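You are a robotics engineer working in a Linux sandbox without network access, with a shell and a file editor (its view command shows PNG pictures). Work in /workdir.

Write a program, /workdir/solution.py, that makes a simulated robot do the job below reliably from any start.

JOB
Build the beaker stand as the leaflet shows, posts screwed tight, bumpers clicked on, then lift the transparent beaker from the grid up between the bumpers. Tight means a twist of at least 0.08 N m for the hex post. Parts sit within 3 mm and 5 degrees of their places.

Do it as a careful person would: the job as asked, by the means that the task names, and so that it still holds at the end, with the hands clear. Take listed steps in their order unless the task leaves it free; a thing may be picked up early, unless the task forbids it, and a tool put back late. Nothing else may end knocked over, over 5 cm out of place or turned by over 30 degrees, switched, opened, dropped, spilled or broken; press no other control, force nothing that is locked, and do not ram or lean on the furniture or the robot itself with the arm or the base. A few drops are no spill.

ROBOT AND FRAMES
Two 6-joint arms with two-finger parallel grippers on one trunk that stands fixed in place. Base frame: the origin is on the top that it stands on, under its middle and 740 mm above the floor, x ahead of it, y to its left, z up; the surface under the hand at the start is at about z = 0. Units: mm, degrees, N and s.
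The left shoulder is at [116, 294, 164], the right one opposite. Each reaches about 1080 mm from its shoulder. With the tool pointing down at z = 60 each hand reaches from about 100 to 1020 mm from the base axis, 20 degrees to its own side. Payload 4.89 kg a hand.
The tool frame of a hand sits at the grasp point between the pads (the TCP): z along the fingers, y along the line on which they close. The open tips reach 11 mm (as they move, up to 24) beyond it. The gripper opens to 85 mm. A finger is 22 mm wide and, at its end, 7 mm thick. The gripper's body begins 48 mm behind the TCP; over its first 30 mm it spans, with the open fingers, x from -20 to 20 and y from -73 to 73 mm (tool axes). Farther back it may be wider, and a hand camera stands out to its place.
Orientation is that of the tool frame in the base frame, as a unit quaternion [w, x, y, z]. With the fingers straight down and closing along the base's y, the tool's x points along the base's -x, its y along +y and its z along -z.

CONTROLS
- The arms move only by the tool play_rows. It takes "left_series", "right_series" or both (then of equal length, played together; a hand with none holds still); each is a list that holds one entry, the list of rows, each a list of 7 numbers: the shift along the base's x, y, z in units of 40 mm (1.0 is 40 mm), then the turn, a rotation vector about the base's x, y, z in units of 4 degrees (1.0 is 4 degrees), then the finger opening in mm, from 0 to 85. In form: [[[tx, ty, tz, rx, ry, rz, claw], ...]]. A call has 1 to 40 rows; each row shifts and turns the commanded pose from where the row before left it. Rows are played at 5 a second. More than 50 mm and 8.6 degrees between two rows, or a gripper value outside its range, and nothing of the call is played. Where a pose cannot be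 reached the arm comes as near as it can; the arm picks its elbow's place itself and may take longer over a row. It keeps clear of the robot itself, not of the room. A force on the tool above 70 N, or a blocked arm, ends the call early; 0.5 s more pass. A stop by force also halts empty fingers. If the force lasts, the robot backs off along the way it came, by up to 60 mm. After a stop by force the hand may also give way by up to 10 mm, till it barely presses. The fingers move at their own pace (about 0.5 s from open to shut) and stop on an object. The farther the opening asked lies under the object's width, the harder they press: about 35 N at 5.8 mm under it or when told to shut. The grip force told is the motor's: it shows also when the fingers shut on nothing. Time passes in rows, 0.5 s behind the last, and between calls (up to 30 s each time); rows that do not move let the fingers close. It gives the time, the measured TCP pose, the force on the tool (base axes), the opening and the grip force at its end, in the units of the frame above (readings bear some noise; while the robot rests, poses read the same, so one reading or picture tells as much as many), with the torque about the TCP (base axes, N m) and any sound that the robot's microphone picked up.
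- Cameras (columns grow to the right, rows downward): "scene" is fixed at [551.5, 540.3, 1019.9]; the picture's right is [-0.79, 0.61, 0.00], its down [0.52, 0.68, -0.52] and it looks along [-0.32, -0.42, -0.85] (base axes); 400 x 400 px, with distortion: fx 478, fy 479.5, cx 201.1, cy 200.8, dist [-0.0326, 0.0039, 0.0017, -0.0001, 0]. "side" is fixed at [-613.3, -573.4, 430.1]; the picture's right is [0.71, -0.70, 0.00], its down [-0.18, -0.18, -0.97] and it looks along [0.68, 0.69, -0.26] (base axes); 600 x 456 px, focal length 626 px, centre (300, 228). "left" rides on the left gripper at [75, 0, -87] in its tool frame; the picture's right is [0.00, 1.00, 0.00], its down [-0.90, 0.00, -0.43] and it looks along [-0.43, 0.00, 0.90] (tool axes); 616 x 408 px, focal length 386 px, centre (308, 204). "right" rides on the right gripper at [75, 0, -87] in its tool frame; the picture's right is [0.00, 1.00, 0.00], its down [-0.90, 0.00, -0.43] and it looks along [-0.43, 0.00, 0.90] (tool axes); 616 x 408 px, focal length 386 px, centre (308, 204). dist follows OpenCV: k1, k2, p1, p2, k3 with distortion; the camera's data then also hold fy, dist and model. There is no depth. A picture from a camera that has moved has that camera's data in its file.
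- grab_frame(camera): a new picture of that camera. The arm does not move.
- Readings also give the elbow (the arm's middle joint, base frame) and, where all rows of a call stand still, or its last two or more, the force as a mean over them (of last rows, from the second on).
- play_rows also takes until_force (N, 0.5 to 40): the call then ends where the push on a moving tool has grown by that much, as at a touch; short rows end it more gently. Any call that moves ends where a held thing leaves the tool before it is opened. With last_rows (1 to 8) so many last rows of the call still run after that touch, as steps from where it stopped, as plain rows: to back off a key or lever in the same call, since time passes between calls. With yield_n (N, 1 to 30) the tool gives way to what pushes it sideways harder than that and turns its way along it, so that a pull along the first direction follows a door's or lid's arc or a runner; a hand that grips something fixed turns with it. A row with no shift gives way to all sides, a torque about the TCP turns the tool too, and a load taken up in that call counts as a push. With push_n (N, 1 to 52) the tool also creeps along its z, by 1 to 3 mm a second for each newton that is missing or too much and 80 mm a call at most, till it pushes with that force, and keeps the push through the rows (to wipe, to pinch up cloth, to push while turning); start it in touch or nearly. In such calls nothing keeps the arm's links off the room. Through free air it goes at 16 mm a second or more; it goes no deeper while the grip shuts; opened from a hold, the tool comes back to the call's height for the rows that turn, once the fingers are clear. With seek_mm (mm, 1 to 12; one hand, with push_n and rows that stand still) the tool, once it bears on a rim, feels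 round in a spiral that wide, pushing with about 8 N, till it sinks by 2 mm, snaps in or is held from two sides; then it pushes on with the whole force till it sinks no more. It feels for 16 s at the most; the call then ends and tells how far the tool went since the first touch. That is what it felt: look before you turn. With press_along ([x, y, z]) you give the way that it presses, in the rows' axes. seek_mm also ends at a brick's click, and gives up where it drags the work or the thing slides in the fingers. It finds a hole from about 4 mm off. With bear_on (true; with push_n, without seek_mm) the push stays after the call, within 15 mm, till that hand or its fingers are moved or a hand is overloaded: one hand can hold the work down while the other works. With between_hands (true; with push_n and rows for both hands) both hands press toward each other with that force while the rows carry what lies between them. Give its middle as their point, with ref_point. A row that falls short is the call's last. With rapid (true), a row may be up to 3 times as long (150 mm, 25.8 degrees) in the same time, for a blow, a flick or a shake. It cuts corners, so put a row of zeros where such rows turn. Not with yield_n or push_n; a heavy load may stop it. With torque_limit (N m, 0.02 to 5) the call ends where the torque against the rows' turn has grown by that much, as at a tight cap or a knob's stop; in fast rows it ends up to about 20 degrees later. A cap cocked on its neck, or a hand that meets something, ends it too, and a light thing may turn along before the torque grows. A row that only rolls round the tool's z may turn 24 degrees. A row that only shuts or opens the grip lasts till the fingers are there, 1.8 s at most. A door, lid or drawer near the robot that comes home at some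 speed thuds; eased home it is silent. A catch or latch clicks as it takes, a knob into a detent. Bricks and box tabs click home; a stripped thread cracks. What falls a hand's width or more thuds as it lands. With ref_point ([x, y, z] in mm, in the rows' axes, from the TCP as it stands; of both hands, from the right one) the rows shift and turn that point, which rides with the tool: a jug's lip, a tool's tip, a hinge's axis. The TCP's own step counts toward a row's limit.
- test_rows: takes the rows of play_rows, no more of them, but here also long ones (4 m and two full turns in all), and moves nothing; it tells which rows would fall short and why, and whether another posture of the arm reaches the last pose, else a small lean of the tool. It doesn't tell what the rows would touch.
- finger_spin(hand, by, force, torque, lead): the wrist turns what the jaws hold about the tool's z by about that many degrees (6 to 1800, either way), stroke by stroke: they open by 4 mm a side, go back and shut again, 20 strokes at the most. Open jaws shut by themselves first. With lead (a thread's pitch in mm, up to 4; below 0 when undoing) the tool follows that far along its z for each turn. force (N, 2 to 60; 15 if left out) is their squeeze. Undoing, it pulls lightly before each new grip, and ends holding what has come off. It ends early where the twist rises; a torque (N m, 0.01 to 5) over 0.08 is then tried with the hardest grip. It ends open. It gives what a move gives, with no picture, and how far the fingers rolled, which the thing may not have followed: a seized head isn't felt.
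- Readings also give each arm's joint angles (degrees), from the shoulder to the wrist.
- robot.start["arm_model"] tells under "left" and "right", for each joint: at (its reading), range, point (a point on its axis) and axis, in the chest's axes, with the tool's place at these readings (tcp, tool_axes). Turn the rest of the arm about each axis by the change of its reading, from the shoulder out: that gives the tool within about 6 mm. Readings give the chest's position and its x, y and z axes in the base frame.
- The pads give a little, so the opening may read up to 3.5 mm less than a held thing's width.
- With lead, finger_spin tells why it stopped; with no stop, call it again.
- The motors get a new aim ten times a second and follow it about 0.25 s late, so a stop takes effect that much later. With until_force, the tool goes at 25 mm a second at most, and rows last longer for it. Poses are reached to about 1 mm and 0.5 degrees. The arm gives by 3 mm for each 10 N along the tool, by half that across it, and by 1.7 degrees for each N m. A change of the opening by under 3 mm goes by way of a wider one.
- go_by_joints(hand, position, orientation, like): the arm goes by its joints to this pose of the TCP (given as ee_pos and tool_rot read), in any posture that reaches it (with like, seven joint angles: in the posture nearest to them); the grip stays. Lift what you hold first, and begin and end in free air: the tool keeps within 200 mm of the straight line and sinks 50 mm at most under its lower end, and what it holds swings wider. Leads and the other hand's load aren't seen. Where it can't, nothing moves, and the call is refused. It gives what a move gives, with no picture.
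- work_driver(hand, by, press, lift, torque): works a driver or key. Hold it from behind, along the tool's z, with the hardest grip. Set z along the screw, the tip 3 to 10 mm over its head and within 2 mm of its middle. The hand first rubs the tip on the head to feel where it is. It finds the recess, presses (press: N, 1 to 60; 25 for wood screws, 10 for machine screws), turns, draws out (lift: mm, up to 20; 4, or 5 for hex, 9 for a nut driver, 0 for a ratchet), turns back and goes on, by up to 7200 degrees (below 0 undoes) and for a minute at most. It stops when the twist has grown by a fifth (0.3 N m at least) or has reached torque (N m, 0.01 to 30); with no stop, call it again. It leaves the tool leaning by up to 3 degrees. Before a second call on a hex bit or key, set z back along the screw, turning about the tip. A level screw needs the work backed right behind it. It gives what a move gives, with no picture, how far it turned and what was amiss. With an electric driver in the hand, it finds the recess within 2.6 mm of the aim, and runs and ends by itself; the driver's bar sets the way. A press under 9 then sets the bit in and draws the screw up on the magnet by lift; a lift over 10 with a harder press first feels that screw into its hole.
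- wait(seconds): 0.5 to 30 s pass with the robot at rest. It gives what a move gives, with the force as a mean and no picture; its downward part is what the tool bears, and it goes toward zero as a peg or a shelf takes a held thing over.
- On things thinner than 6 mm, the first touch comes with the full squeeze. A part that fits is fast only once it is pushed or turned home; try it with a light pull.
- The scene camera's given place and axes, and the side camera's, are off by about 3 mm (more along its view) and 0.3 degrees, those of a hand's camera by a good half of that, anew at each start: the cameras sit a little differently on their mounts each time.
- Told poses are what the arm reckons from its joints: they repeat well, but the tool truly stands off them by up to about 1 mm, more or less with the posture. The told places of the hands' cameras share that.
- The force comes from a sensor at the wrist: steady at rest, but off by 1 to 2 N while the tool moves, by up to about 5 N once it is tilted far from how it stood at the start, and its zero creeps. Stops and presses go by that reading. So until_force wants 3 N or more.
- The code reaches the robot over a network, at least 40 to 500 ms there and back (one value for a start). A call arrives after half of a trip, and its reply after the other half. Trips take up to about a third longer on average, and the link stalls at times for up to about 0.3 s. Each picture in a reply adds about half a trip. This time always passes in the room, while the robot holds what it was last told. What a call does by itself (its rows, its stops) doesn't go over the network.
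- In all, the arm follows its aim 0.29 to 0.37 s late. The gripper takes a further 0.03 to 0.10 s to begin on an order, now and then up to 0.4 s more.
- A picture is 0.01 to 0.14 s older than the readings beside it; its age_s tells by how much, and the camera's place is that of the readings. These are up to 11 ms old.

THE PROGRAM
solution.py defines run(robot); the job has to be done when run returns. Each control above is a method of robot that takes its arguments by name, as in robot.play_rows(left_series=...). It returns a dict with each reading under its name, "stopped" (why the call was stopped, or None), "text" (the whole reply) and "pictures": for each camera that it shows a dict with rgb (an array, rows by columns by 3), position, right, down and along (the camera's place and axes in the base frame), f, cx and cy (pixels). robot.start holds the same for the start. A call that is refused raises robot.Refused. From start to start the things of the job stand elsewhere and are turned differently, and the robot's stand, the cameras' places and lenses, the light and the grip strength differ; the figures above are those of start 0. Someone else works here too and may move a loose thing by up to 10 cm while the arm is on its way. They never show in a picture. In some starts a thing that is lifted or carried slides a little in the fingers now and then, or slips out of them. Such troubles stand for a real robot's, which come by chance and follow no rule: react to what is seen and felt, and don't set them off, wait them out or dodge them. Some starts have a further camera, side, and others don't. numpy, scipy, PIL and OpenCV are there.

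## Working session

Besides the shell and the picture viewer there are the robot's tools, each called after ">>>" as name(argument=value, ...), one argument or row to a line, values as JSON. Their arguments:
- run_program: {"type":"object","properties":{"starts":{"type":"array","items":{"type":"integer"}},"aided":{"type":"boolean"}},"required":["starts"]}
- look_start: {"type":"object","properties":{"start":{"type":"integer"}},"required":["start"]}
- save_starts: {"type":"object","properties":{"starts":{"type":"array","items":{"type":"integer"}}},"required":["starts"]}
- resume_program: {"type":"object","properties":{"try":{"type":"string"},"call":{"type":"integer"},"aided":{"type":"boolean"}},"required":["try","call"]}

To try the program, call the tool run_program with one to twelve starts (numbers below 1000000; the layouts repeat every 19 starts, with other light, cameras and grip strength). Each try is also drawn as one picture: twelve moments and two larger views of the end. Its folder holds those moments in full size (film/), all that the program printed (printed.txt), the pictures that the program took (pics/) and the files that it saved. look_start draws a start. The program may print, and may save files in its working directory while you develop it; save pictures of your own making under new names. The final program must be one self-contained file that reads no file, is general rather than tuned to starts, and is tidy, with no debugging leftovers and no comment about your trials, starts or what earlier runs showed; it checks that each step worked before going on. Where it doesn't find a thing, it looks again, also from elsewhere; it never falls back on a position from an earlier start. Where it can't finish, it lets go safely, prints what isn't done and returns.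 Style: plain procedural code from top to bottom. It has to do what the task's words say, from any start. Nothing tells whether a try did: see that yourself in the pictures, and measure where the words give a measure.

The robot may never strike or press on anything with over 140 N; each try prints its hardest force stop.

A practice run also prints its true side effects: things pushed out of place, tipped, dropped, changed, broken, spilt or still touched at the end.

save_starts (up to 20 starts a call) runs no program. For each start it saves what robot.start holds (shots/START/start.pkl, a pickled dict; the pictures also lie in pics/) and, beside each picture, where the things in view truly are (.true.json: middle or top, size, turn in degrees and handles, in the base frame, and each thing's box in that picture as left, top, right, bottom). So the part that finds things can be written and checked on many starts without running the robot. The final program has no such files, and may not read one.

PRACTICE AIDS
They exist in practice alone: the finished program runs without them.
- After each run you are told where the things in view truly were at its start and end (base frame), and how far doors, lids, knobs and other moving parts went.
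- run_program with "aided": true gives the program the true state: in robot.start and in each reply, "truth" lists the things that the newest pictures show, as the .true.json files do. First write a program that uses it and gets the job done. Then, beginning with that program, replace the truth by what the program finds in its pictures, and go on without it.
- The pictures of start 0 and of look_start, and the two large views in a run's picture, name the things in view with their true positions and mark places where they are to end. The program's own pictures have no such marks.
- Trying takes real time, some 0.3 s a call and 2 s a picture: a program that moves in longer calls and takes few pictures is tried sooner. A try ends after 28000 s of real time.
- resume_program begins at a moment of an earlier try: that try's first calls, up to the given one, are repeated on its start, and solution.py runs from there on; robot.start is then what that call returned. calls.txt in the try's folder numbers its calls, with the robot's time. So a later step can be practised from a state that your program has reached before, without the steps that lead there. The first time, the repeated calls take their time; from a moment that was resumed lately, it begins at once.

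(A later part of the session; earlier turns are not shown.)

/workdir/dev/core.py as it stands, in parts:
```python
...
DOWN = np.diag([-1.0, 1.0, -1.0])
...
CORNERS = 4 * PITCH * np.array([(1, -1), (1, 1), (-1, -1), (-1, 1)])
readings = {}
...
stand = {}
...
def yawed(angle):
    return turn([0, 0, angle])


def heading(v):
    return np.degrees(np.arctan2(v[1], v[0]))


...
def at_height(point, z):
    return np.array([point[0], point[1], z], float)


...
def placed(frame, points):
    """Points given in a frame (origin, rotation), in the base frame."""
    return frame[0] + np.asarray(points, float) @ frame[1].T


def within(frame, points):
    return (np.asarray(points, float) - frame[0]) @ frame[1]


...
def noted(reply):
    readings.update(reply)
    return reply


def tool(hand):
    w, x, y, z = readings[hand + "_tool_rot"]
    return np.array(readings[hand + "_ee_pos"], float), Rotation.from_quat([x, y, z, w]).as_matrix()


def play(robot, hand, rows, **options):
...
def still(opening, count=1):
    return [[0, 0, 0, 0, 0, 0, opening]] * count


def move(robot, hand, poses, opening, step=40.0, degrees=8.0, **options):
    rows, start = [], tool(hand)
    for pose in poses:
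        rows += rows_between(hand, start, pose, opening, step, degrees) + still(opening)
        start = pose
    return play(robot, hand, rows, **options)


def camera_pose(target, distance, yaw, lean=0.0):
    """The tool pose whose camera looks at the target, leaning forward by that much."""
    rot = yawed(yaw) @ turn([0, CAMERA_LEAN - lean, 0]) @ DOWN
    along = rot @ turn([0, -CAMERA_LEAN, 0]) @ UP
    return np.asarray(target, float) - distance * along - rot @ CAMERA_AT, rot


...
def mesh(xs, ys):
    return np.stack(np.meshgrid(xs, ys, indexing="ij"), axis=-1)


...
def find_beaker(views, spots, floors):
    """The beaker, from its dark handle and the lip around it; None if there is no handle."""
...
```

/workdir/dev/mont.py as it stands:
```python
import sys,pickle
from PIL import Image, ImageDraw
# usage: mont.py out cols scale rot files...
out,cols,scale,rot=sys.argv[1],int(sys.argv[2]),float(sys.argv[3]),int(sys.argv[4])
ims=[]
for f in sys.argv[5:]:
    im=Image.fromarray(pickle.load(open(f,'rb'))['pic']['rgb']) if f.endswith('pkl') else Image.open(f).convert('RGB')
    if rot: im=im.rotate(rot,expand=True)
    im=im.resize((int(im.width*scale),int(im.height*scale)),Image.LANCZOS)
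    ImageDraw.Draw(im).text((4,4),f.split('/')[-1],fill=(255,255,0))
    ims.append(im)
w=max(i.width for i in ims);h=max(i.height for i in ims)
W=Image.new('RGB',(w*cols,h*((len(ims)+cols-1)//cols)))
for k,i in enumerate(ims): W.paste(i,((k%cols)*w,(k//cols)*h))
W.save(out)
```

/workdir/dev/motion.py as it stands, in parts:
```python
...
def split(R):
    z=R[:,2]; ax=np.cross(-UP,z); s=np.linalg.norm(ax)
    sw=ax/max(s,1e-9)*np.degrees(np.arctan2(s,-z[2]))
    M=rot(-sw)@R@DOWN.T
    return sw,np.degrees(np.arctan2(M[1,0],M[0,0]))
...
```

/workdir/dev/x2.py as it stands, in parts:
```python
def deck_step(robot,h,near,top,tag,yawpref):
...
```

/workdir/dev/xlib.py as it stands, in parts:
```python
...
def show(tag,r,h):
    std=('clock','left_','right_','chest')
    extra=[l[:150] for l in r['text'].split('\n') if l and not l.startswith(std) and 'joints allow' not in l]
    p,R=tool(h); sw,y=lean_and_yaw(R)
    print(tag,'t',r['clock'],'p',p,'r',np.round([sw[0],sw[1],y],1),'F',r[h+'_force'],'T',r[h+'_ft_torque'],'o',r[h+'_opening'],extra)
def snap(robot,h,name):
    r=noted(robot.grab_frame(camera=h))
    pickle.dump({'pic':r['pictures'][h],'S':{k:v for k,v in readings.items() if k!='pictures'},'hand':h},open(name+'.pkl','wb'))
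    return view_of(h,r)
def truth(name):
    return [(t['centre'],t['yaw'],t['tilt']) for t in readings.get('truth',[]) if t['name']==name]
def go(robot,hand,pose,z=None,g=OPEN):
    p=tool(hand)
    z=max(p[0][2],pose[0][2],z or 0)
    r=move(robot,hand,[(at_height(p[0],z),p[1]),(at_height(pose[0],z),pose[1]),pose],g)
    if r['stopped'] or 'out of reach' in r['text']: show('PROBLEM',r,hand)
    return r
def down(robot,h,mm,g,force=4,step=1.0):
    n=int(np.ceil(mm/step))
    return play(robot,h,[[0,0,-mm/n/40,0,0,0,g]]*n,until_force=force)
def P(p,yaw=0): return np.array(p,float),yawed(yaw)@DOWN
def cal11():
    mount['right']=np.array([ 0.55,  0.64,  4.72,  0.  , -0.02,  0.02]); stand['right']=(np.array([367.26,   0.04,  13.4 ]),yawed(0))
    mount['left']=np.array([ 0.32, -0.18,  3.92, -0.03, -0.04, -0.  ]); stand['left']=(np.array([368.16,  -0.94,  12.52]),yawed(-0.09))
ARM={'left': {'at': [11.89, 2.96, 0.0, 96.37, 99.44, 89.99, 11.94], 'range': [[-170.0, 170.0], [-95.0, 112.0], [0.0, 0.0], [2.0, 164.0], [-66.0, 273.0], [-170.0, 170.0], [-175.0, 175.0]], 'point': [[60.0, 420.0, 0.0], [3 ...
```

```bash
cd /workdir && python3 dev/mont.py tmp/a.png 3 0.8 0 runs/009_start11/p{a0,a25,b,c,d}.pkl; sed -i 's/    return view_of(h,r)/    return with_edges(view_of(h,r),readings[h+"_opening"])/' dev/xlib.py; sed -i 's/vs.append(with_edges(snap(robot,h,tag+.a%d.%lean),85))/vs.append(snap(robot,h,tag+"a%d"%lean))/' dev/x2.py; cat dev/core.py dev/xlib.py dev/x2.py > solution.py
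```

```text
(no output)
```

View /workdir/tmp/a.png

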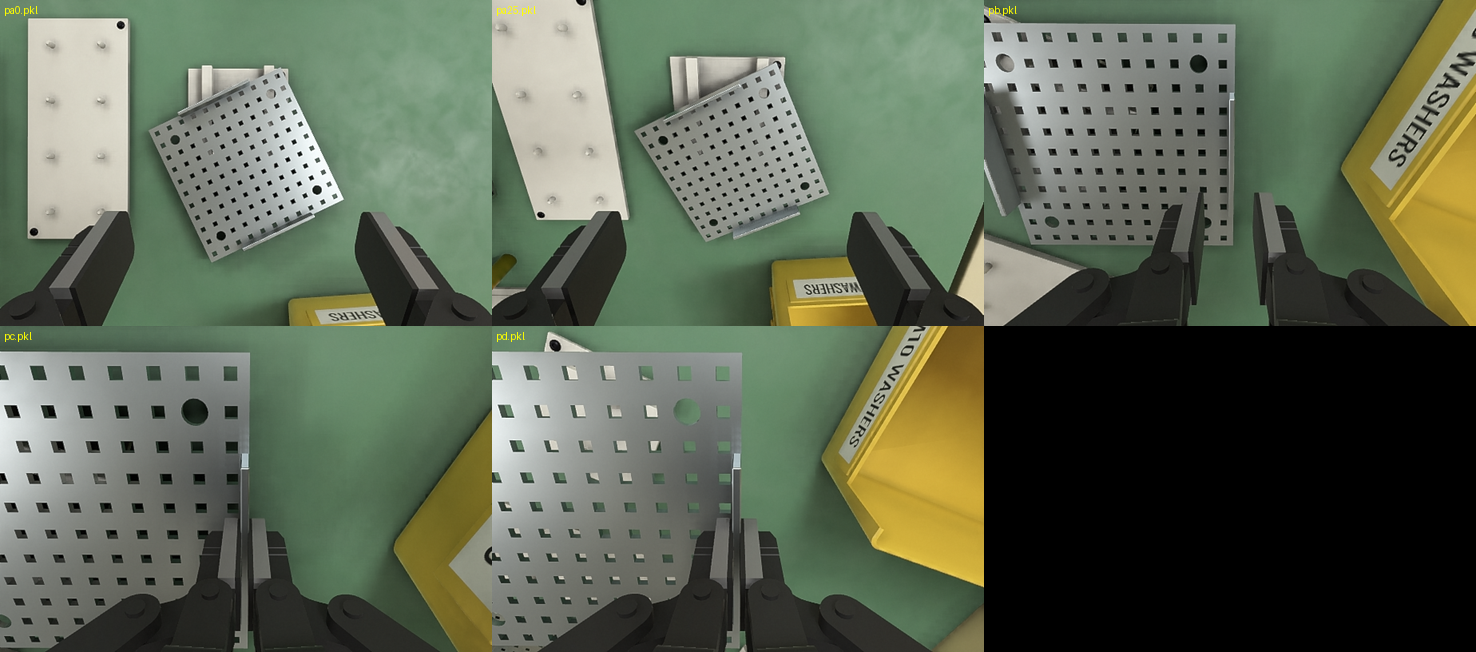

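>>> resume_program(
  try="008_start11",
  call=65,
  aided=true,
)

```text
start 11: the program ran to its end; ended at 548 s after 22 calls; force stops 0; side effects: none; picture: runs/010_start11/film.png
truly, at the start (base frame, mm): brass spacer middle [494.0, -13.0, 35.0], turned -84.0 degrees; brass spacer middle [539.0, 68.0, 35.0], turned -77.0 degrees; brass spacer middle [106.0, 201.0, 35.0], turned 1.0 degrees; brass spacer middle [479.0, 50.0, 35.0], turned -131.0 degrees; plain deck middle [404.0, 338.0, 25.0], turned -64.0 degrees; pinned deck middle [435.0, -371.0, 20.0], turned -107.0 degrees; small transparent beaker middle [353.0, -173.0, 72.0], turned 35.0 degrees; hex post middle [286.0, 145.0, 44.0], turned -90.0 degrees; hex post middle [341.0, 145.0, 44.0], turned -90.0 degrees; hex post middle [396.0, 145.0, 44.0], turned -90.0 degrees; hex post middle [451.0, 145.0, 44.0], turned -90.0 degrees; guide bumper middle [190.0, 26.0, 11.0], turned -79.0 degrees; guide bumper middle [238.0, 26.0, 11.0], turned -115.0 degrees; guide bumper middle [211.0, -84.0, 11.0], turned 94.0 degrees; guide bumper middle [254.0, -187.0, 11.0], turned -81.0 degrees; leaflet middle [674.0, -71.0, 133.0], turned -92.0 degrees
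truly, at the end (base frame, mm): brass spacer middle [494.0, -13.0, 35.0], turned -84.0 degrees; brass spacer middle [539.0, 68.0, 35.0], turned -77.0 degrees; brass spacer middle [106.0, 201.0, 35.0], turned 1.0 degrees; brass spacer middle [479.0, 50.0, 35.0], turned -131.0 degrees; plain deck middle [368.0, 0.0, 82.0], turned -90.0 degrees; pinned deck middle [435.0, -371.0, 20.0], turned -107.0 degrees; small transparent beaker middle [353.0, -173.0, 72.0], turned 35.0 degrees; hex post middle [419.0, -51.0, 51.0], turned -90.0 degrees; hex post middle [419.0, 51.0, 51.0], turned -90.0 degrees; hex post middle [317.0, -51.0, 51.0], turned -91.0 degrees; hex post middle [317.0, 51.0, 51.0], turned -90.0 degrees; guide bumper middle [190.0, 26.0, 11.0], turned -79.0 degrees; guide bumper middle [238.0, 26.0, 11.0], turned -115.0 degrees; guide bumper middle [211.0, -84.0, 11.0], turned 94.0 degrees; guide bumper middle [254.0, -187.0, 11.0], turned -81.0 degrees; leaflet middle [674.0, -71.0, 133.0], turned -92.0 degrees
plain deck 0.095368 [404.27 337.64  18.98] 25.52395533567626 0.19485654474084596
plain deck 0.109862715 [404.02 337.91  19.07] -154.4768275054091 0.2982673219121
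at t 519.1 p [465.9 367.1  45.3] r [ -0.1  -0.4 -64.3] F [-0.2, -0.4, 0.3] T [0.06, -0.03, 0.03] o 20.3 []
shut t 520.9 p [465.9 367.   45.3] r [ -0.   -0.3 -64.7] F [0.0, -0.8, 0.5] T [0.01, 0.02, 0.07] o 2.9 []
held [ -0.12 -68.36  26.06] [-127.44 -126.99    0.1 ]
lift t 524.8 p [465.8 366.4 172.9] r [  0.1  -0.1 -64.8] F [-0.3, 0.1, -2.1] T [0.04, -0.12, -0.01] o 2.9 []
seen [  1.11 -69.3   26.72] [126.88 126.47  -1.65]
over t 529.6 p [437.7  -2.8 130.5] r [ -0.1   1.1 -89.8] F [-0.3, 0.3, -1.1] T [-0.05, -0.15, 0.03] o 2.9 []
seen [  0.77 -68.65  26.57] [127.15 126.95  -1.13]
near t 531.6 p [436.3  -1.4 123. ] r [  0.    1.  -90.3] F [-0.4, -0.3, -1.6] T [0.05, -0.15, 0.02] o 2.9 []
goal [437.14  -1.79 101.21]
down t 537.5 p [437.4  -1.2 102.4] r [ -0.2   0.9 -90.3] F [-0.4, 0.3, -1.5] T [-0.04, -0.15, 0.02] o 2.9 ["stopped in row 25 (left hand): the force on the tool changed by as much as was asked; the commanded pose now lies on the row's line, as far along as t"]
wait t 539.4 p [437.4  -1.2 102.3] r [ -0.2   0.9 -90.3] F [-0.2, 0.1, -0.4] T [-0.04, -0.11, 0.01] o 2.9 []
open t 541.1 p [437.4  -1.2 102.3] r [ -0.2   0.9 -90.3] F [-0.4, 0.1, 0.1] T [-0.03, -0.03, 0.02] o 20.0 []
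final [368.34  -0.97  75.66] 89.58672322084853 0.08646526727550918
[([368.0, 0.0, 82.0], -90.0, 0)] [([435.0, -371.0, 20.0], -107.0, 9)]
```

```bash
cd /workdir && cat > dev/x3.py <<'E'
def run(robot):
    noted(robot.start); readings['arm_model']=ARM; cal11()
    noted(robot.wait(seconds=0.5))
    h='left'; S=stand[h]
    for k,(c,src,yaw) in enumerate(zip(CORNERS,[(494,-14),(479,49),(539,67),(106,200)],[0,0,0,90])):
        go(robot,h,P([*src,130],yaw),200,40)
        if k==0: snap(robot,h,'s0')
        go(robot,h,P([*src,54],yaw),g=40)
        show('shut',play(robot,h,still(0,3)),h)
        if k==0: snap(robot,h,'s1')
        t=placed(S,[*c,0])+([2,1,0] if k==1 else 0)
        go(robot,h,P(at_height(t,88.7+54+5)),200,0)
        if k==0: snap(robot,h,'s2')
        show('down',down(robot,h,22,0),h)
        show('push',play(robot,h,still(0,3),push_n=8),h)
        if tool(h)[0][2]>138: show('seek',play(robot,h,still(0,3),push_n=8,seek_mm=4),h)
        if k==0: snap(robot,h,'s3')
        for i in range(3):
            r=noted(robot.finger_spin(hand=h,by=1260,force=15,torque=0.15,lead=1.25)); show('spin',r,h)
            if 'twist' in r['text']: break
        p=tool(h); move(robot,h,[(at_height(p[0],220),p[1])],35)
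    go(robot,h,camera_pose(placed(S,[0,0,110]),300,0,25))
    snap(robot,h,'posts'); print(truth('brass spacer'))
E
cat dev/core.py dev/xlib.py dev/x3.py > solution.py; tail -2 runs/010_start11/calls.txt
```

```text
86 547.6 s play_rows
87 547.9 s grab_frame
```

>>> resume_program(
  try="010_start11",
  call=87,
  aided=true,
)

```text
start 11: the program ran to its end; ended at 1391 s after 49 calls; force stops 0; side effects: none; picture: runs/011_start11/film.png
truly, at the start (base frame, mm): brass spacer middle [494.0, -13.0, 35.0], turned -84.0 degrees; brass spacer middle [539.0, 68.0, 35.0], turned -77.0 degrees; brass spacer middle [106.0, 201.0, 35.0], turned 1.0 degrees; brass spacer middle [479.0, 50.0, 35.0], turned -131.0 degrees; plain deck middle [404.0, 338.0, 25.0], turned -64.0 degrees; pinned deck middle [435.0, -371.0, 20.0], turned -107.0 degrees; small transparent beaker middle [353.0, -173.0, 72.0], turned 35.0 degrees; hex post middle [286.0, 145.0, 44.0], turned -90.0 degrees; hex post middle [341.0, 145.0, 44.0], turned -90.0 degrees; hex post middle [396.0, 145.0, 44.0], turned -90.0 degrees; hex post middle [451.0, 145.0, 44.0], turned -90.0 degrees; guide bumper middle [190.0, 26.0, 11.0], turned -79.0 degrees; guide bumper middle [238.0, 26.0, 11.0], turned -115.0 degrees; guide bumper middle [211.0, -84.0, 11.0], turned 94.0 degrees; guide bumper middle [254.0, -187.0, 11.0], turned -81.0 degrees; leaflet middle [674.0, -71.0, 133.0], turned -92.0 degrees
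truly, at the end (base frame, mm): brass spacer middle [419.0, -51.0, 110.0], turned -92.0 degrees; brass spacer middle [317.0, -51.0, 110.0], turned -99.0 degrees; brass spacer middle [317.0, 50.0, 110.0], turned -99.0 degrees; brass spacer middle [419.0, 51.0, 110.0], turned -129.0 degrees; plain deck middle [368.0, 0.0, 82.0], turned -91.0 degrees; pinned deck middle [435.0, -371.0, 20.0], turned -107.0 degrees; small transparent beaker middle [353.0, -173.0, 72.0], turned 35.0 degrees; hex post middle [419.0, -51.0, 51.0], turned -90.0 degrees; hex post middle [419.0, 51.0, 51.0], turned -90.0 degrees; hex post middle [317.0, -51.0, 51.0], turned -91.0 degrees; hex post middle [317.0, 51.0, 51.0], turned -90.0 degrees; guide bumper middle [190.0, 26.0, 11.0], turned -79.0 degrees; guide bumper middle [238.0, 26.0, 11.0], turned -115.0 degrees; guide bumper middle [211.0, -84.0, 11.0], turned 94.0 degrees; guide bumper middle [254.0, -187.0, 11.0], turned -81.0 degrees; leaflet middle [674.0, -71.0, 133.0], turned -92.0 degrees
 it sank and bears again, or is held from two sides; the commanded pose is now the measured one']
spin t 842.0 p [418.3  50.7 131.1] r [ -0.5  -1.1 179.4] F [-0.6, -0.2, 0.1] T [0.03, -0.06, 0.01] o 27.5 ['fingers rolled: 1080.0', 'strokes: 7']
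spin t 902.5 p [419.1  51.6 131.9] r [ -0.7  -1.1 179.3] F [-0.4, -0.3, 0.2] T [0.05, -0.03, 0.01] o 27.5 ['fingers rolled: 900.0', 'strokes: 6']
spin t 963.3 p [417.8  52.2 133.4] r [ -1.4  -1.  179.7] F [-0.3, -0.1, 0.3] T [0.02, -0.01, 0.02] o 27.5 ['fingers rolled: 900.0', 'strokes: 6']
shut t 976.7 p [539.3  67.2  54.2] r [-0.1 -0.   0.2] F [-0.5, 0.0, 0.8] T [-0.04, -0.06, 0.03] o 17.6 []
down t 985.9 p [317.3 -51.7 130.4] r [ 0.1 -0.2 -0.1] F [-0.6, 0.4, 1.0] T [-0.02, -0.03, 0.02] o 17.6 ["stopped in row 20 (left hand): the force on the tool changed by as much as was asked; the commanded pose now lies on the row's line, as far along as t"]
push t 987.5 p [317.4 -51.7 130.3] r [ 0.1 -0.1 -0.1] F [-1.5, 1.6, 5.8] T [-0.02, -0.02, 0.01] o 17.6 []
spin t 1050.3 p [317.7 -51.8 130.5] r [ -0.   -0.8 159.5] F [-0.5, -0.3, 0.6] T [0.03, -0.04, 0.0] o 27.5 ['fingers rolled: 1100.0', 'strokes: 7']
spin t 1110.2 p [317.5 -51.2 130.6] r [ -0.4  -0.1 159.4] F [-0.8, 0.1, 0.4] T [-0.02, -0.08, 0.02] o 27.5 ['fingers rolled: 900.0', 'strokes: 6']
spin t 1170.0 p [317.3 -51.2 130.8] r [ -0.1   0.2 159. ] F [-1.0, -0.3, 0.0] T [0.05, -0.12, 0.02] o 27.5 ['fingers rolled: 900.0', 'strokes: 6']
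shut t 1187.3 p [105.9 199.7  53.9] r [ 0.1  0.2 90.2] F [-1.6, -0.5, 1.1] T [0.04, -0.14, 0.02] o 17.9 []
down t 1195.7 p [317.3  50.  139.1] r [-0.   0.2  0.3] F [-1.5, 0.3, -0.9] T [0.11, -0.1, 0.03] o 17.9 ["stopped in row 11 (left hand): the force on the tool changed by as much as was asked; the commanded pose now lies on the row's line, as far along as t"]
push t 1197.4 p [317.4  50.2 133.7] r [-0.   0.2  0.3] F [-1.8, 0.4, 0.0] T [0.09, -0.1, 0.02] o 17.9 []
spin t 1260.4 p [317.   50.8 131.8] r [  0.1  -0.5 170. ] F [-1.4, -0.5, 0.4] T [0.08, -0.16, 0.01] o 27.5 ['fingers rolled: 1090.0', 'strokes: 7']
spin t 1321.5 p [317.9  51.  131.6] r [ -0.4  -0.5 169.6] F [-1.1, -0.2, 0.0] T [0.04, -0.12, 0.03] o 28.0 ['fingers rolled: 900.0', 'strokes: 6']
spin t 1381.4 p [318.2  50.6 130.9] r [ -0.6  -0.5 169.6] F [-1.3, -0.4, 0.3] T [0.06, -0.18, 0.03] o 27.5 ['fingers rolled: 900.0', 'strokes: 6']
[([419.0, -51.0, 110.0], -92.0, 0), ([317.0, -51.0, 110.0], -99.0, 0), ([317.0, 50.0, 110.0], -99.0, 0), ([419.0, 51.0, 110.0], -129.0, 0)]
```

```bash
cd /workdir && head -14 runs/011_start11/printed.txt | cut -c1-260; python3 dev/mont.py tmp/a.png 3 0.8 0 runs/011_start11/{s0,s1,s2,s3,posts}.pkl runs/010_start11/pe.pkl
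```

```text
shut t 558.0 p [494.  -14.   54.1] r [ 0.   0.2 -0.3] F [-0.7, -0.1, 1.0] T [0.07, 0.0, 0.01] o 17.9 []
down t 567.7 p [419.2 -51.3 130. ] r [ 0.  -0.3  0.2] F [-0.5, 0.2, 0.5] T [0.05, 0.01, 0.02] o 17.9 ["stopped in row 21 (left hand): the force on the tool changed by as much as was asked; the commanded pose now lies on the row's line, as far along as t"]
push t 569.3 p [419.3 -51.3 129.9] r [ 0.  -0.3  0.2] F [-1.4, 1.1, 6.9] T [0.1, 0.07, 0.01] o 17.9 []
spin t 633.2 p [419.6 -51.3 129.8] r [ -0.1  -0.1 170.4] F [-0.6, -0.1, 0.0] T [0.01, -0.06, 0.02] o 27.5 ['fingers rolled: 1090.0', 'strokes: 7']
spin t 694.7 p [418.8 -51.3 129.7] r [ -0.1  -0.2 170.2] F [-0.1, 0.1, 0.1] T [-0.01, 0.01, 0.02] o 27.5 ['fingers rolled: 900.0', 'strokes: 6']
spin t 755.4 p [419.6 -51.1 129.7] r [ -0.1   0.5 170.4] F [-0.6, -0.1, 0.2] T [0.01, -0.05, 0.01] o 27.5 ['fingers rolled: 900.0', 'strokes: 6']
shut t 769.1 p [479.   49.4  54.3] r [-0.5  0.2  0.3] F [-0.5, 0.3, 0.7] T [0.0, -0.02, 0.01] o 17.9 []
down t 774.9 p [420.6  50.4 142. ] r [ 0.2  0.2 -0.2] F [-1.1, 0.3, 0.0] T [-0.04, 0.07, 0.03] o 17.9 ["stopped in row 8 (left hand): the force on the tool changed by as much as was asked; the commanded pose now lies on the row's line, as far along as th"]
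push t 776.5 p [420.   50.4 140.8] r [ 0.2  0.5 -0.2] F [-3.9, 0.5, 4.9] T [0.02, 0.2, 0.02] o 17.9 []
seek t 779.5 p [418.2  50.9 130. ] r [-0.2 -1.3 -0.2] F [-0.7, -0.3, 0.9] T [0.01, 0.03, 0.01] o 17.9 ['the left tool went since the first touch: [-1.8, 0.4, -10.6]', 'stopped in row 3 (left hand): it sank and bears again, or is held from two sides; the comman
spin t 842.0 p [418.3  50.7 131.1] r [ -0.5  -1.1 179.4] F [-0.6, -0.2, 0.1] T [0.03, -0.06, 0.01] o 27.5 ['fingers rolled: 1080.0', 'strokes: 7']
spin t 902.5 p [419.1  51.6 131.9] r [ -0.7  -1.1 179.3] F [-0.4, -0.3, 0.2] T [0.05, -0.03, 0.01] o 27.5 ['fingers rolled: 900.0', 'strokes: 6']
spin t 963.3 p [417.8  52.2 133.4] r [ -1.4  -1.  179.7] F [-0.3, -0.1, 0.3] T [0.02, -0.01, 0.02] o 27.5 ['fingers rolled: 900.0', 'strokes: 6']
shut t 976.7 p [539.3  67.2  54.2] r [-0.1 -0.   0.2] F [-0.5, 0.0, 0.8] T [-0.04, -0.06, 0.03] o 17.6 []
```

View /workdir/tmp/a.png

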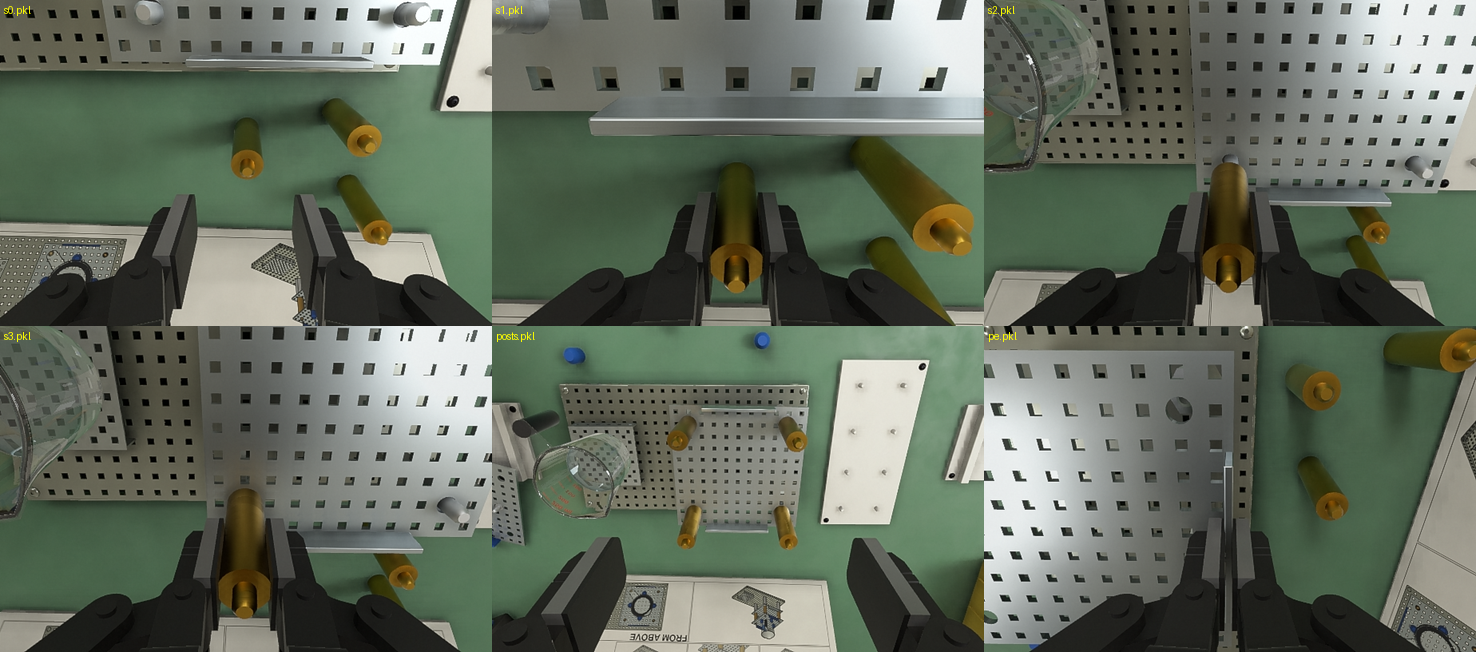

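```bash
cd /workdir
tail -1 runs/011_start11/calls.txt
python3 - <<'E'
s=open('/workdir/dev/x2.py').read().split('def run')[0]
s+='''
def run(robot):
    noted(robot.start); readings['arm_model']=ARM; cal11()
    noted(robot.wait(seconds=0.5))
    go(robot,'left',P([380,600,380]))
    deck_step(robot,'right',(435,-371),126,'q',0)
    h='right'; S=stand[h]
    for k,(pin,src,yaw) in enumerate(zip([(41.9,0),(0,41.9),(0,-41.9),(-41.9,0)],[(190,26),(238,26),(211,-84),(254,-187)],[0,90,90,0])):
        go(robot,h,P([*src,110],-90 if k<2 else 0),220,34)
        if k==0: snap(robot,h,'b0')
        go(robot,h,P([*src,28],-90 if k<2 else 0),g=34)
        show('shut',play(robot,h,still(0,3)),h)
        if k==0: snap(robot,h,'b1')
        t=placed(S,[*pin,0])+([2,1,0] if k==1 else 0)
        go(robot,h,P(at_height(t,138.7+13+28+5),yaw),220,0)
        if k==0: snap(robot,h,'b2')
        show('down',down(robot,h,22,0),h)
        show('push',play(robot,h,still(0,3),push_n=8),h)
        if k==0: snap(robot,h,'b3')
        if k==1: show('seek',play(robot,h,still(0,3),push_n=25,seek_mm=4),h)
        else:
            for f in (15,25):
                show('push%d'%f,play(robot,h,still(0,5),push_n=f),h)
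        if k==0: snap(robot,h,'b4')
        show('pull',play(robot,h,[[0,0,0.5/40,0,0,0,0]]*10,until_force=4),h)
        play(robot,h,still(30,2))
        p=tool(h); move(robot,h,[(at_height(p[0],220),p[1])],30)
    go(robot,h,camera_pose(placed(S,[0,0,130]),250,0,25))
    snap(robot,h,'posts'); print(truth('guide bumper'))
'''
open('/workdir/dev/x4.py','w').write(s)
E
cat dev/core.py dev/xlib.py dev/x4.py > solution.py
```

```text
136 1390.8 s grab_frame
```

>>> resume_program(
  try="011_start11",
  call=136,
  aided=true,
)

```text
start 11: the program ran to its end; ended at 1587 s after 73 calls; force stops 0; side effects: none; picture: runs/012_start11/film.png
truly, at the start (base frame, mm): brass spacer middle [494.0, -13.0, 35.0], turned -84.0 degrees; brass spacer middle [539.0, 68.0, 35.0], turned -77.0 degrees; brass spacer middle [106.0, 201.0, 35.0], turned 1.0 degrees; brass spacer middle [479.0, 50.0, 35.0], turned -131.0 degrees; plain deck middle [404.0, 338.0, 25.0], turned -64.0 degrees; pinned deck middle [435.0, -371.0, 20.0], turned -107.0 degrees; small transparent beaker middle [353.0, -173.0, 72.0], turned 35.0 degrees; hex post middle [286.0, 145.0, 44.0], turned -90.0 degrees; hex post middle [341.0, 145.0, 44.0], turned -90.0 degrees; hex post middle [396.0, 145.0, 44.0], turned -90.0 degrees; hex post middle [451.0, 145.0, 44.0], turned -90.0 degrees; guide bumper middle [190.0, 26.0, 11.0], turned -79.0 degrees; guide bumper middle [238.0, 26.0, 11.0], turned -115.0 degrees; guide bumper middle [211.0, -84.0, 11.0], turned 94.0 degrees; guide bumper middle [254.0, -187.0, 11.0], turned -81.0 degrees; leaflet middle [674.0, -71.0, 133.0], turned -92.0 degrees
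truly, at the end (base frame, mm): brass spacer middle [419.0, -51.0, 110.0], turned -91.0 degrees; brass spacer middle [317.0, -51.0, 110.0], turned -99.0 degrees; brass spacer middle [317.0, 51.0, 110.0], turned -101.0 degrees; brass spacer middle [419.0, 51.0, 110.0], turned -128.0 degrees; plain deck middle [368.0, 0.0, 82.0], turned -91.0 degrees; pinned deck middle [368.0, 1.0, 145.0], turned -90.0 degrees; small transparent beaker middle [353.0, -173.0, 72.0], turned 35.0 degrees; hex post middle [419.0, -51.0, 51.0], turned -90.0 degrees; hex post middle [419.0, 51.0, 51.0], turned -90.0 degrees; hex post middle [317.0, -51.0, 51.0], turned -91.0 degrees; hex post middle [317.0, 51.0, 51.0], turned -90.0 degrees; guide bumper middle [411.0, 1.0, 151.0], turned 10.0 degrees; guide bumper middle [368.0, 43.0, 152.0], turned 66.0 degrees; guide bumper middle [368.0, -42.0, 151.0], turned -175.0 degrees; guide bumper middle [326.0, 1.0, 151.0], turned -80.0 degrees; leaflet middle [674.0, -71.0, 133.0], turned -92.0 degrees
 o 16.8 []
seek t 1520.3 p [368.9  42.4 172.9] r [ 0.2 -1.1 89.8] F [1.1, -0.4, 8.4] T [0.06, 0.13, 0.0] o 16.8 ['the right tool went since the first touch: [-1.5, 0.1, 0.0]']
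pull t 1521.7 p [369.2  42.6 173.2] r [ 0.1 -1.1 89.8] F [1.0, -0.2, 2.3] T [0.03, 0.15, -0.02] o 16.8 ["stopped in row 3 (right hand): the force on the tool changed by as much as was asked; the commanded pose now lies on the row's line, as far along as t"]
shut t 1534.3 p [211.4 -84.1  27.5] r [ 0.  -0.  -0.2] F [0.8, -0.1, 1.6] T [0.04, 0.12, -0.02] o 16.8 []
down t 1544.9 p [367.8 -41.9 167.4] r [-0.2 -0.  90.2] F [1.3, 0.3, 2.2] T [-0.04, 0.18, 0.01] o 16.8 ['heard: snap', "stopped in row 21 (right hand): the force on the tool changed by as much as was asked; the commanded pose now lies on the row's line, as far along as "]
push t 1546.5 p [367.9 -41.9 167.3] r [-0.2 -0.  90.3] F [-0.4, -1.0, 9.0] T [-0.03, 0.18, 0.02] o 16.8 []
push15 t 1548.6 p [368.  -41.8 167.3] r [-0.1 -0.1 90.3] F [-1.6, -1.9, 14.1] T [-0.04, 0.22, 0.01] o 16.8 []
push25 t 1550.7 p [368.3 -41.6 167.2] r [-0.1 -0.2 90.2] F [-4.1, -3.8, 26.3] T [-0.11, 0.26, 0.0] o 16.8 []
pull t 1552.0 p [368.3 -41.7 167.2] r [-0.2 -0.  90.2] F [0.4, -0.1, 2.2] T [0.01, 0.12, -0.03] o 16.8 ["stopped in row 2 (right hand): the force on the tool changed by as much as was asked; the commanded pose now lies on the row's line, as far along as t"]
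shut t 1564.7 p [ 253.7 -187.1   29.1] r [-0.1  0.1 -0.2] F [0.1, -0.4, 2.9] T [0.02, -0.05, -0.04] o 16.8 []
down t 1573.4 p [324.9   0.4 169.1] r [0.3 0.  0.3] F [0.9, 0.0, 1.6] T [-0.02, 0.11, -0.03] o 16.8 ['heard: snap', "stopped in row 19 (right hand): the force on the tool changed by as much as was asked; the commanded pose now lies on the row's line, as far along as "]
push t 1575.0 p [324.9   0.5 169. ] r [ 0.3 -0.1  0.3] F [-0.5, -1.0, 8.8] T [-0.09, 0.13, -0.04] o 16.8 []
push15 t 1577.1 p [325.    0.6 169. ] r [ 0.3 -0.1  0.3] F [-1.9, -2.9, 16.4] T [-0.07, 0.17, -0.04] o 16.8 []
push25 t 1579.2 p [325.1   0.7 169. ] r [ 0.3 -0.1  0.3] F [-3.4, -4.2, 23.7] T [-0.14, 0.21, -0.04] o 16.8 []
pull t 1580.5 p [325.1   0.6 169.1] r [ 0.2 -0.1  0.3] F [1.0, -0.2, 2.2] T [-0.07, 0.14, -0.02] o 16.8 ["stopped in row 2 (right hand): the force on the tool changed by as much as was asked; the commanded pose now lies on the row's line, as far along as t"]
[([411.0, 1.0, 151.0], 10.0, 0), ([368.0, 43.0, 152.0], 66.0, 0), ([368.0, -42.0, 151.0], -175.0, 0), ([326.0, 1.0, 151.0], -80.0, 0)]
```

```bash
cd /workdir; head -30 runs/012_start11/printed.txt | cut -c1-250; python3 dev/mont.py tmp/a.png 3 0.8 0 runs/012_start11/{qb,qe,qg,b0,b1,b2,b3,b4,posts}.pkl
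```

```text
pinned deck 0.9630803 [ 433.04 -370.9    15.4 ] -16.88046808862332 9.072612778361636
pinned deck 0.9561029 [ 432.92 -370.54   15.25] 163.13309353836772 9.159091387966349
at t 1416.6 p [ 501.5 -391.3   31.2] r [ 2.6  8.8 73.2] F [0.8, -0.1, 1.0] T [0.02, 0.08, 0.01] o 19.5 []
shut t 1418.4 p [ 501.7 -391.    31.3] r [ 2.6  8.8 73.2] F [0.9, 0.3, 1.1] T [-0.01, 0.03, -0.02] o 2.9 []
held [ 0.6  68.08 27.11] [-127.27  127.13    0.06]
lift t 1423.2 p [ 501.4 -391.2  235.9] r [ 2.6  8.6 73.2] F [0.7, 0.2, -1.1] T [-0.06, -0.05, -0.02] o 2.9 []
seen [ 0.56 68.77 28.16] [-126.48  126.51    1.68]
over t 1428.3 p [436.9   0.8 196.2] r [ 0.1  1.5 90. ] F [0.6, 0.2, -0.5] T [-0.02, -0.05, -0.01] o 2.9 []
seen [ 0.39 68.59 27.71] [-126.57  126.58    1.95]
near t 1430.4 p [436.2  -0.1 186.5] r [ 0.1  1.5 90. ] F [0.4, 0.1, -0.2] T [-0.02, -0.07, 0.0] o 2.9 []
goal [436.58   0.34 165.2 ]
down t 1436.0 p [437.1   0.5 167.6] r [ 0.1  1.5 90. ] F [0.8, -0.3, -0.4] T [0.04, -0.02, 0.01] o 2.9 ["stopped in row 23 (right hand): the force on the tool changed by as much as was asked; the commanded pose now lies on the row's line, as far alon
wait t 1437.9 p [437.2   0.5 167.5] r [ 0.   1.6 90. ] F [1.1, -0.2, 0.1] T [-0.01, 0.02, -0.01] o 2.9 []
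open t 1439.6 p [436.4   1.1 167.4] r [ 0.1  1.5 90. ] F [1.2, -0.1, 0.9] T [0.03, 0.16, 0.0] o 20.0 []
final [367.29   0.04 140.73] -90.00296091763461 0.18308297301904378
final [366.89  14.11 131.16] 1.1488004450006117 17.947842403537578
[([368.0, 0.0, 82.0], -91.0, 0)] [([368.0, 0.0, 145.0], -90.0, 0)]
shut t 1457.3 p [190.1  25.3  27.8] r [  0.1  -0.2 -89.7] F [0.9, -0.1, 1.4] T [0.01, 0.14, 0.0] o 16.8 []
down t 1468.8 p [410.7   0.4 167.8] r [-0.3  0.1 -0.5] F [1.2, 0.1, 2.0] T [-0.01, 0.02, 0.0] o 16.8 ['heard: snap', "stopped in row 20 (right hand): the force on the tool changed by as much as was asked; the commanded pose now lies on the row's line
push t 1470.5 p [410.6   0.5 167.7] r [-0.3  0.  -0.3] F [1.3, -1.0, 7.8] T [0.0, 0.07, -0.01] o 16.8 []
push15 t 1473.1 p [410.5   0.6 167.7] r [-0.3 -0.1 -0.3] F [2.2, -1.9, 14.8] T [-0.04, 0.04, 0.0] o 16.8 []
push25 t 1475.2 p [410.6   0.7 167.7] r [-0.2 -0.2 -0.5] F [0.2, -4.3, 24.2] T [0.02, 0.12, -0.03] o 16.8 []
pull t 1477.3 p [410.7   0.7 167.7] r [-0.2  0.1 -0.5] F [0.7, -0.3, 2.0] T [0.08, 0.0, -0.03] o 16.8 ["stopped in row 3 (right hand): the force on the tool changed by as much as was asked; the commanded pose now lies on the row's line, as far along 
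shut t 1490.3 p [238.5  26.1  28.4] r [ -0.2  -1.1 -90.1] F [-2.6, 0.6, 4.5] T [-0.03, -0.32, 0.02] o 16.8 []
down t 1501.4 p [369.9  42.3 173.6] r [-0.1 -1.1 90. ] F [1.0, -0.1, 2.7] T [0.04, 0.12, 0.0] o 16.8 ["stopped in row 14 (right hand): the force on the tool changed by as much as was asked; the commanded pose now lies on the row's line, as far along 
push t 1503.1 p [370.4  42.5 173. ] r [-0.1 -1.1 90. ] F [0.8, -0.6, 7.4] T [0.03, 0.12, 0.0] o 16.8 []
seek t 1520.3 p [368.9  42.4 172.9] r [ 0.2 -1.1 89.8] F [1.1, -0.4, 8.4] T [0.06, 0.13, 0.0] o 16.8 ['the right tool went since the first touch: [-1.5, 0.1, 0.0]']
pull t 1521.7 p [369.2  42.6 173.2] r [ 0.1 -1.1 89.8] F [1.0, -0.2, 2.3] T [0.03, 0.15, -0.02] o 16.8 ["stopped in row 3 (right hand): the force on the tool changed by as much as was asked; the commanded pose now lies on the row's line, as far along
shut t 1534.3 p [211.4 -84.1  27.5] r [ 0.  -0.  -0.2] F [0.8, -0.1, 1.6] T [0.04, 0.12, -0.02] o 16.8 []
down t 1544.9 p [367.8 -41.9 167.4] r [-0.2 -0.  90.2] F [1.3, 0.3, 2.2] T [-0.04, 0.18, 0.01] o 16.8 ['heard: snap', "stopped in row 21 (right hand): the force on the tool changed by as much as was asked; the commanded pose now lies on the row's lin
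```

View /workdir/tmp/a.png

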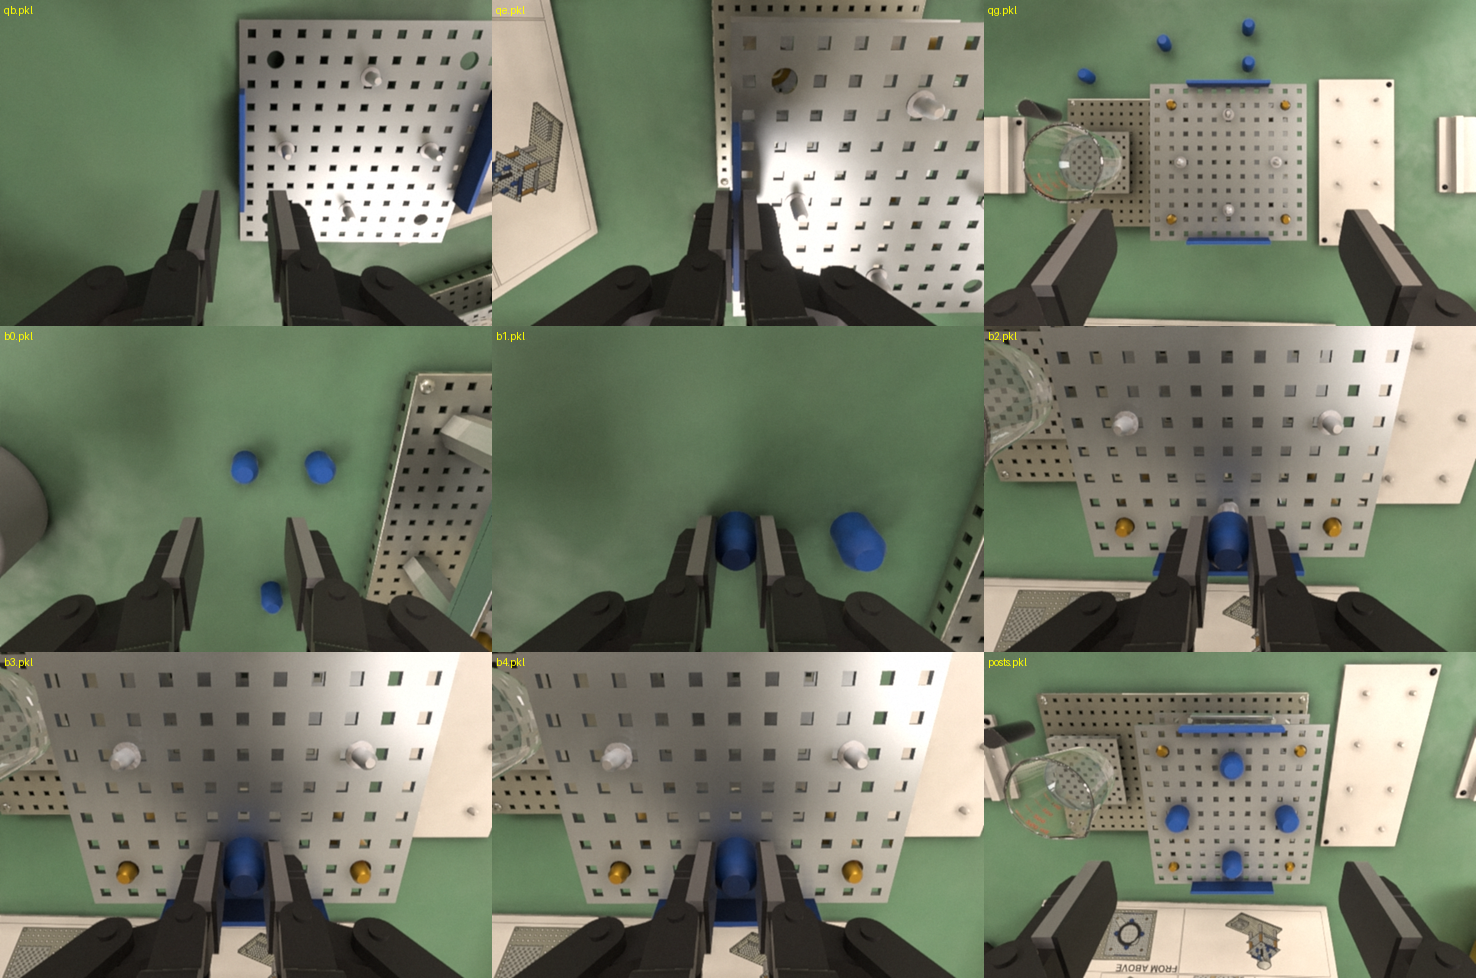

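```bash
cd /workdir
tail -1 runs/012_start11/calls.txt
cat > dev/x5.py <<'E'
def run(robot):
    noted(robot.start); readings['arm_model']=ARM; cal11()
    noted(robot.wait(seconds=0.5))
    h='right'; S=stand[h]
    for pin in [(0,41.9),(0,-41.9)]:
        t=placed(S,[*pin,0])
        go(robot,h,P(at_height(t,138.7+23+25+6),90),220,0)
        r=down(robot,h,10,0,3,0.5); show('down',r,h); print([k for k in r if not k.startswith(('left','right'))])
        for f in (6,10,15): show('push%d'%f,play(robot,h,still(0,4),push_n=f),h)
    vs=[]
    for yaw,lean in ((0,0),(70,20),(-70,20)):
        go(robot,h,camera_pose([350,-170,80],260,yaw,lean),260)
        vs.append(snap(robot,h,'v%d'%yaw))
    spots=mesh(np.arange(280,350,2.5),np.arange(-240,-170,2.5)).reshape(-1,2)
    B=find_beaker(vs,spots,(31,))[0]; F=B['frame']; print(B['score'],F[0],heading(F[1][:,0]))
    R=F[1]@DOWN@yawed(180); p=placed(F,[-65,0,70])
    go(robot,h,(p+[0,0,60],R),250,36); snap(robot,h,'k0')
    show('at',move(robot,h,[(p,R)],36,step=4,until_force=5),h)
    show('shut',play(robot,h,still(0,3)),h); snap(robot,h,'k1')
    T=tool(h); held=(within(T,F[0]),T[1].T@F[1])
    show('lift',move(robot,h,[(T[0]+[0,0,170],T[1])],0,step=15),h); snap(robot,h,'k2'); print(truth('small transparent beaker'))
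    goal=placed(S,[0,0,126]),S[1]@yawed(45)
    R=goal[1]@held[1].T; p=goal[0]-R@held[0]
    show('over',move(robot,h,[(at_height(p,tool(h)[0][2]),R),(p+[0,0,30],R)],0,step=15,degrees=4),h); snap(robot,h,'k3'); print(p)
    show('down',down(robot,h,34,0,3),h); snap(robot,h,'k4')
    show('open',play(robot,h,still(32,2)),h)
    p=tool(h); move(robot,h,[(at_height(p[0],300),p[1])],32)
    for yaw,lean in ((0,0),(70,20),(-70,20)):
        go(robot,h,camera_pose(placed(S,[0,0,170]),280,yaw,lean),300)
        vs.append(snap(robot,h,'w%d'%yaw))
    spots=mesh(np.arange(300,350,2.5),np.arange(-70,-20,2.5)).reshape(-1,2)
    B=find_beaker(vs[3:],spots,(138.7,))[0]; F=B['frame']; print(B['score'],F[0],heading(F[1][:,0]))
    print(truth('guide bumper'),truth('small transparent beaker'))
E
cat dev/core.py dev/xlib.py dev/x5.py > solution.py
```

```text
209 1586.7 s grab_frame
```

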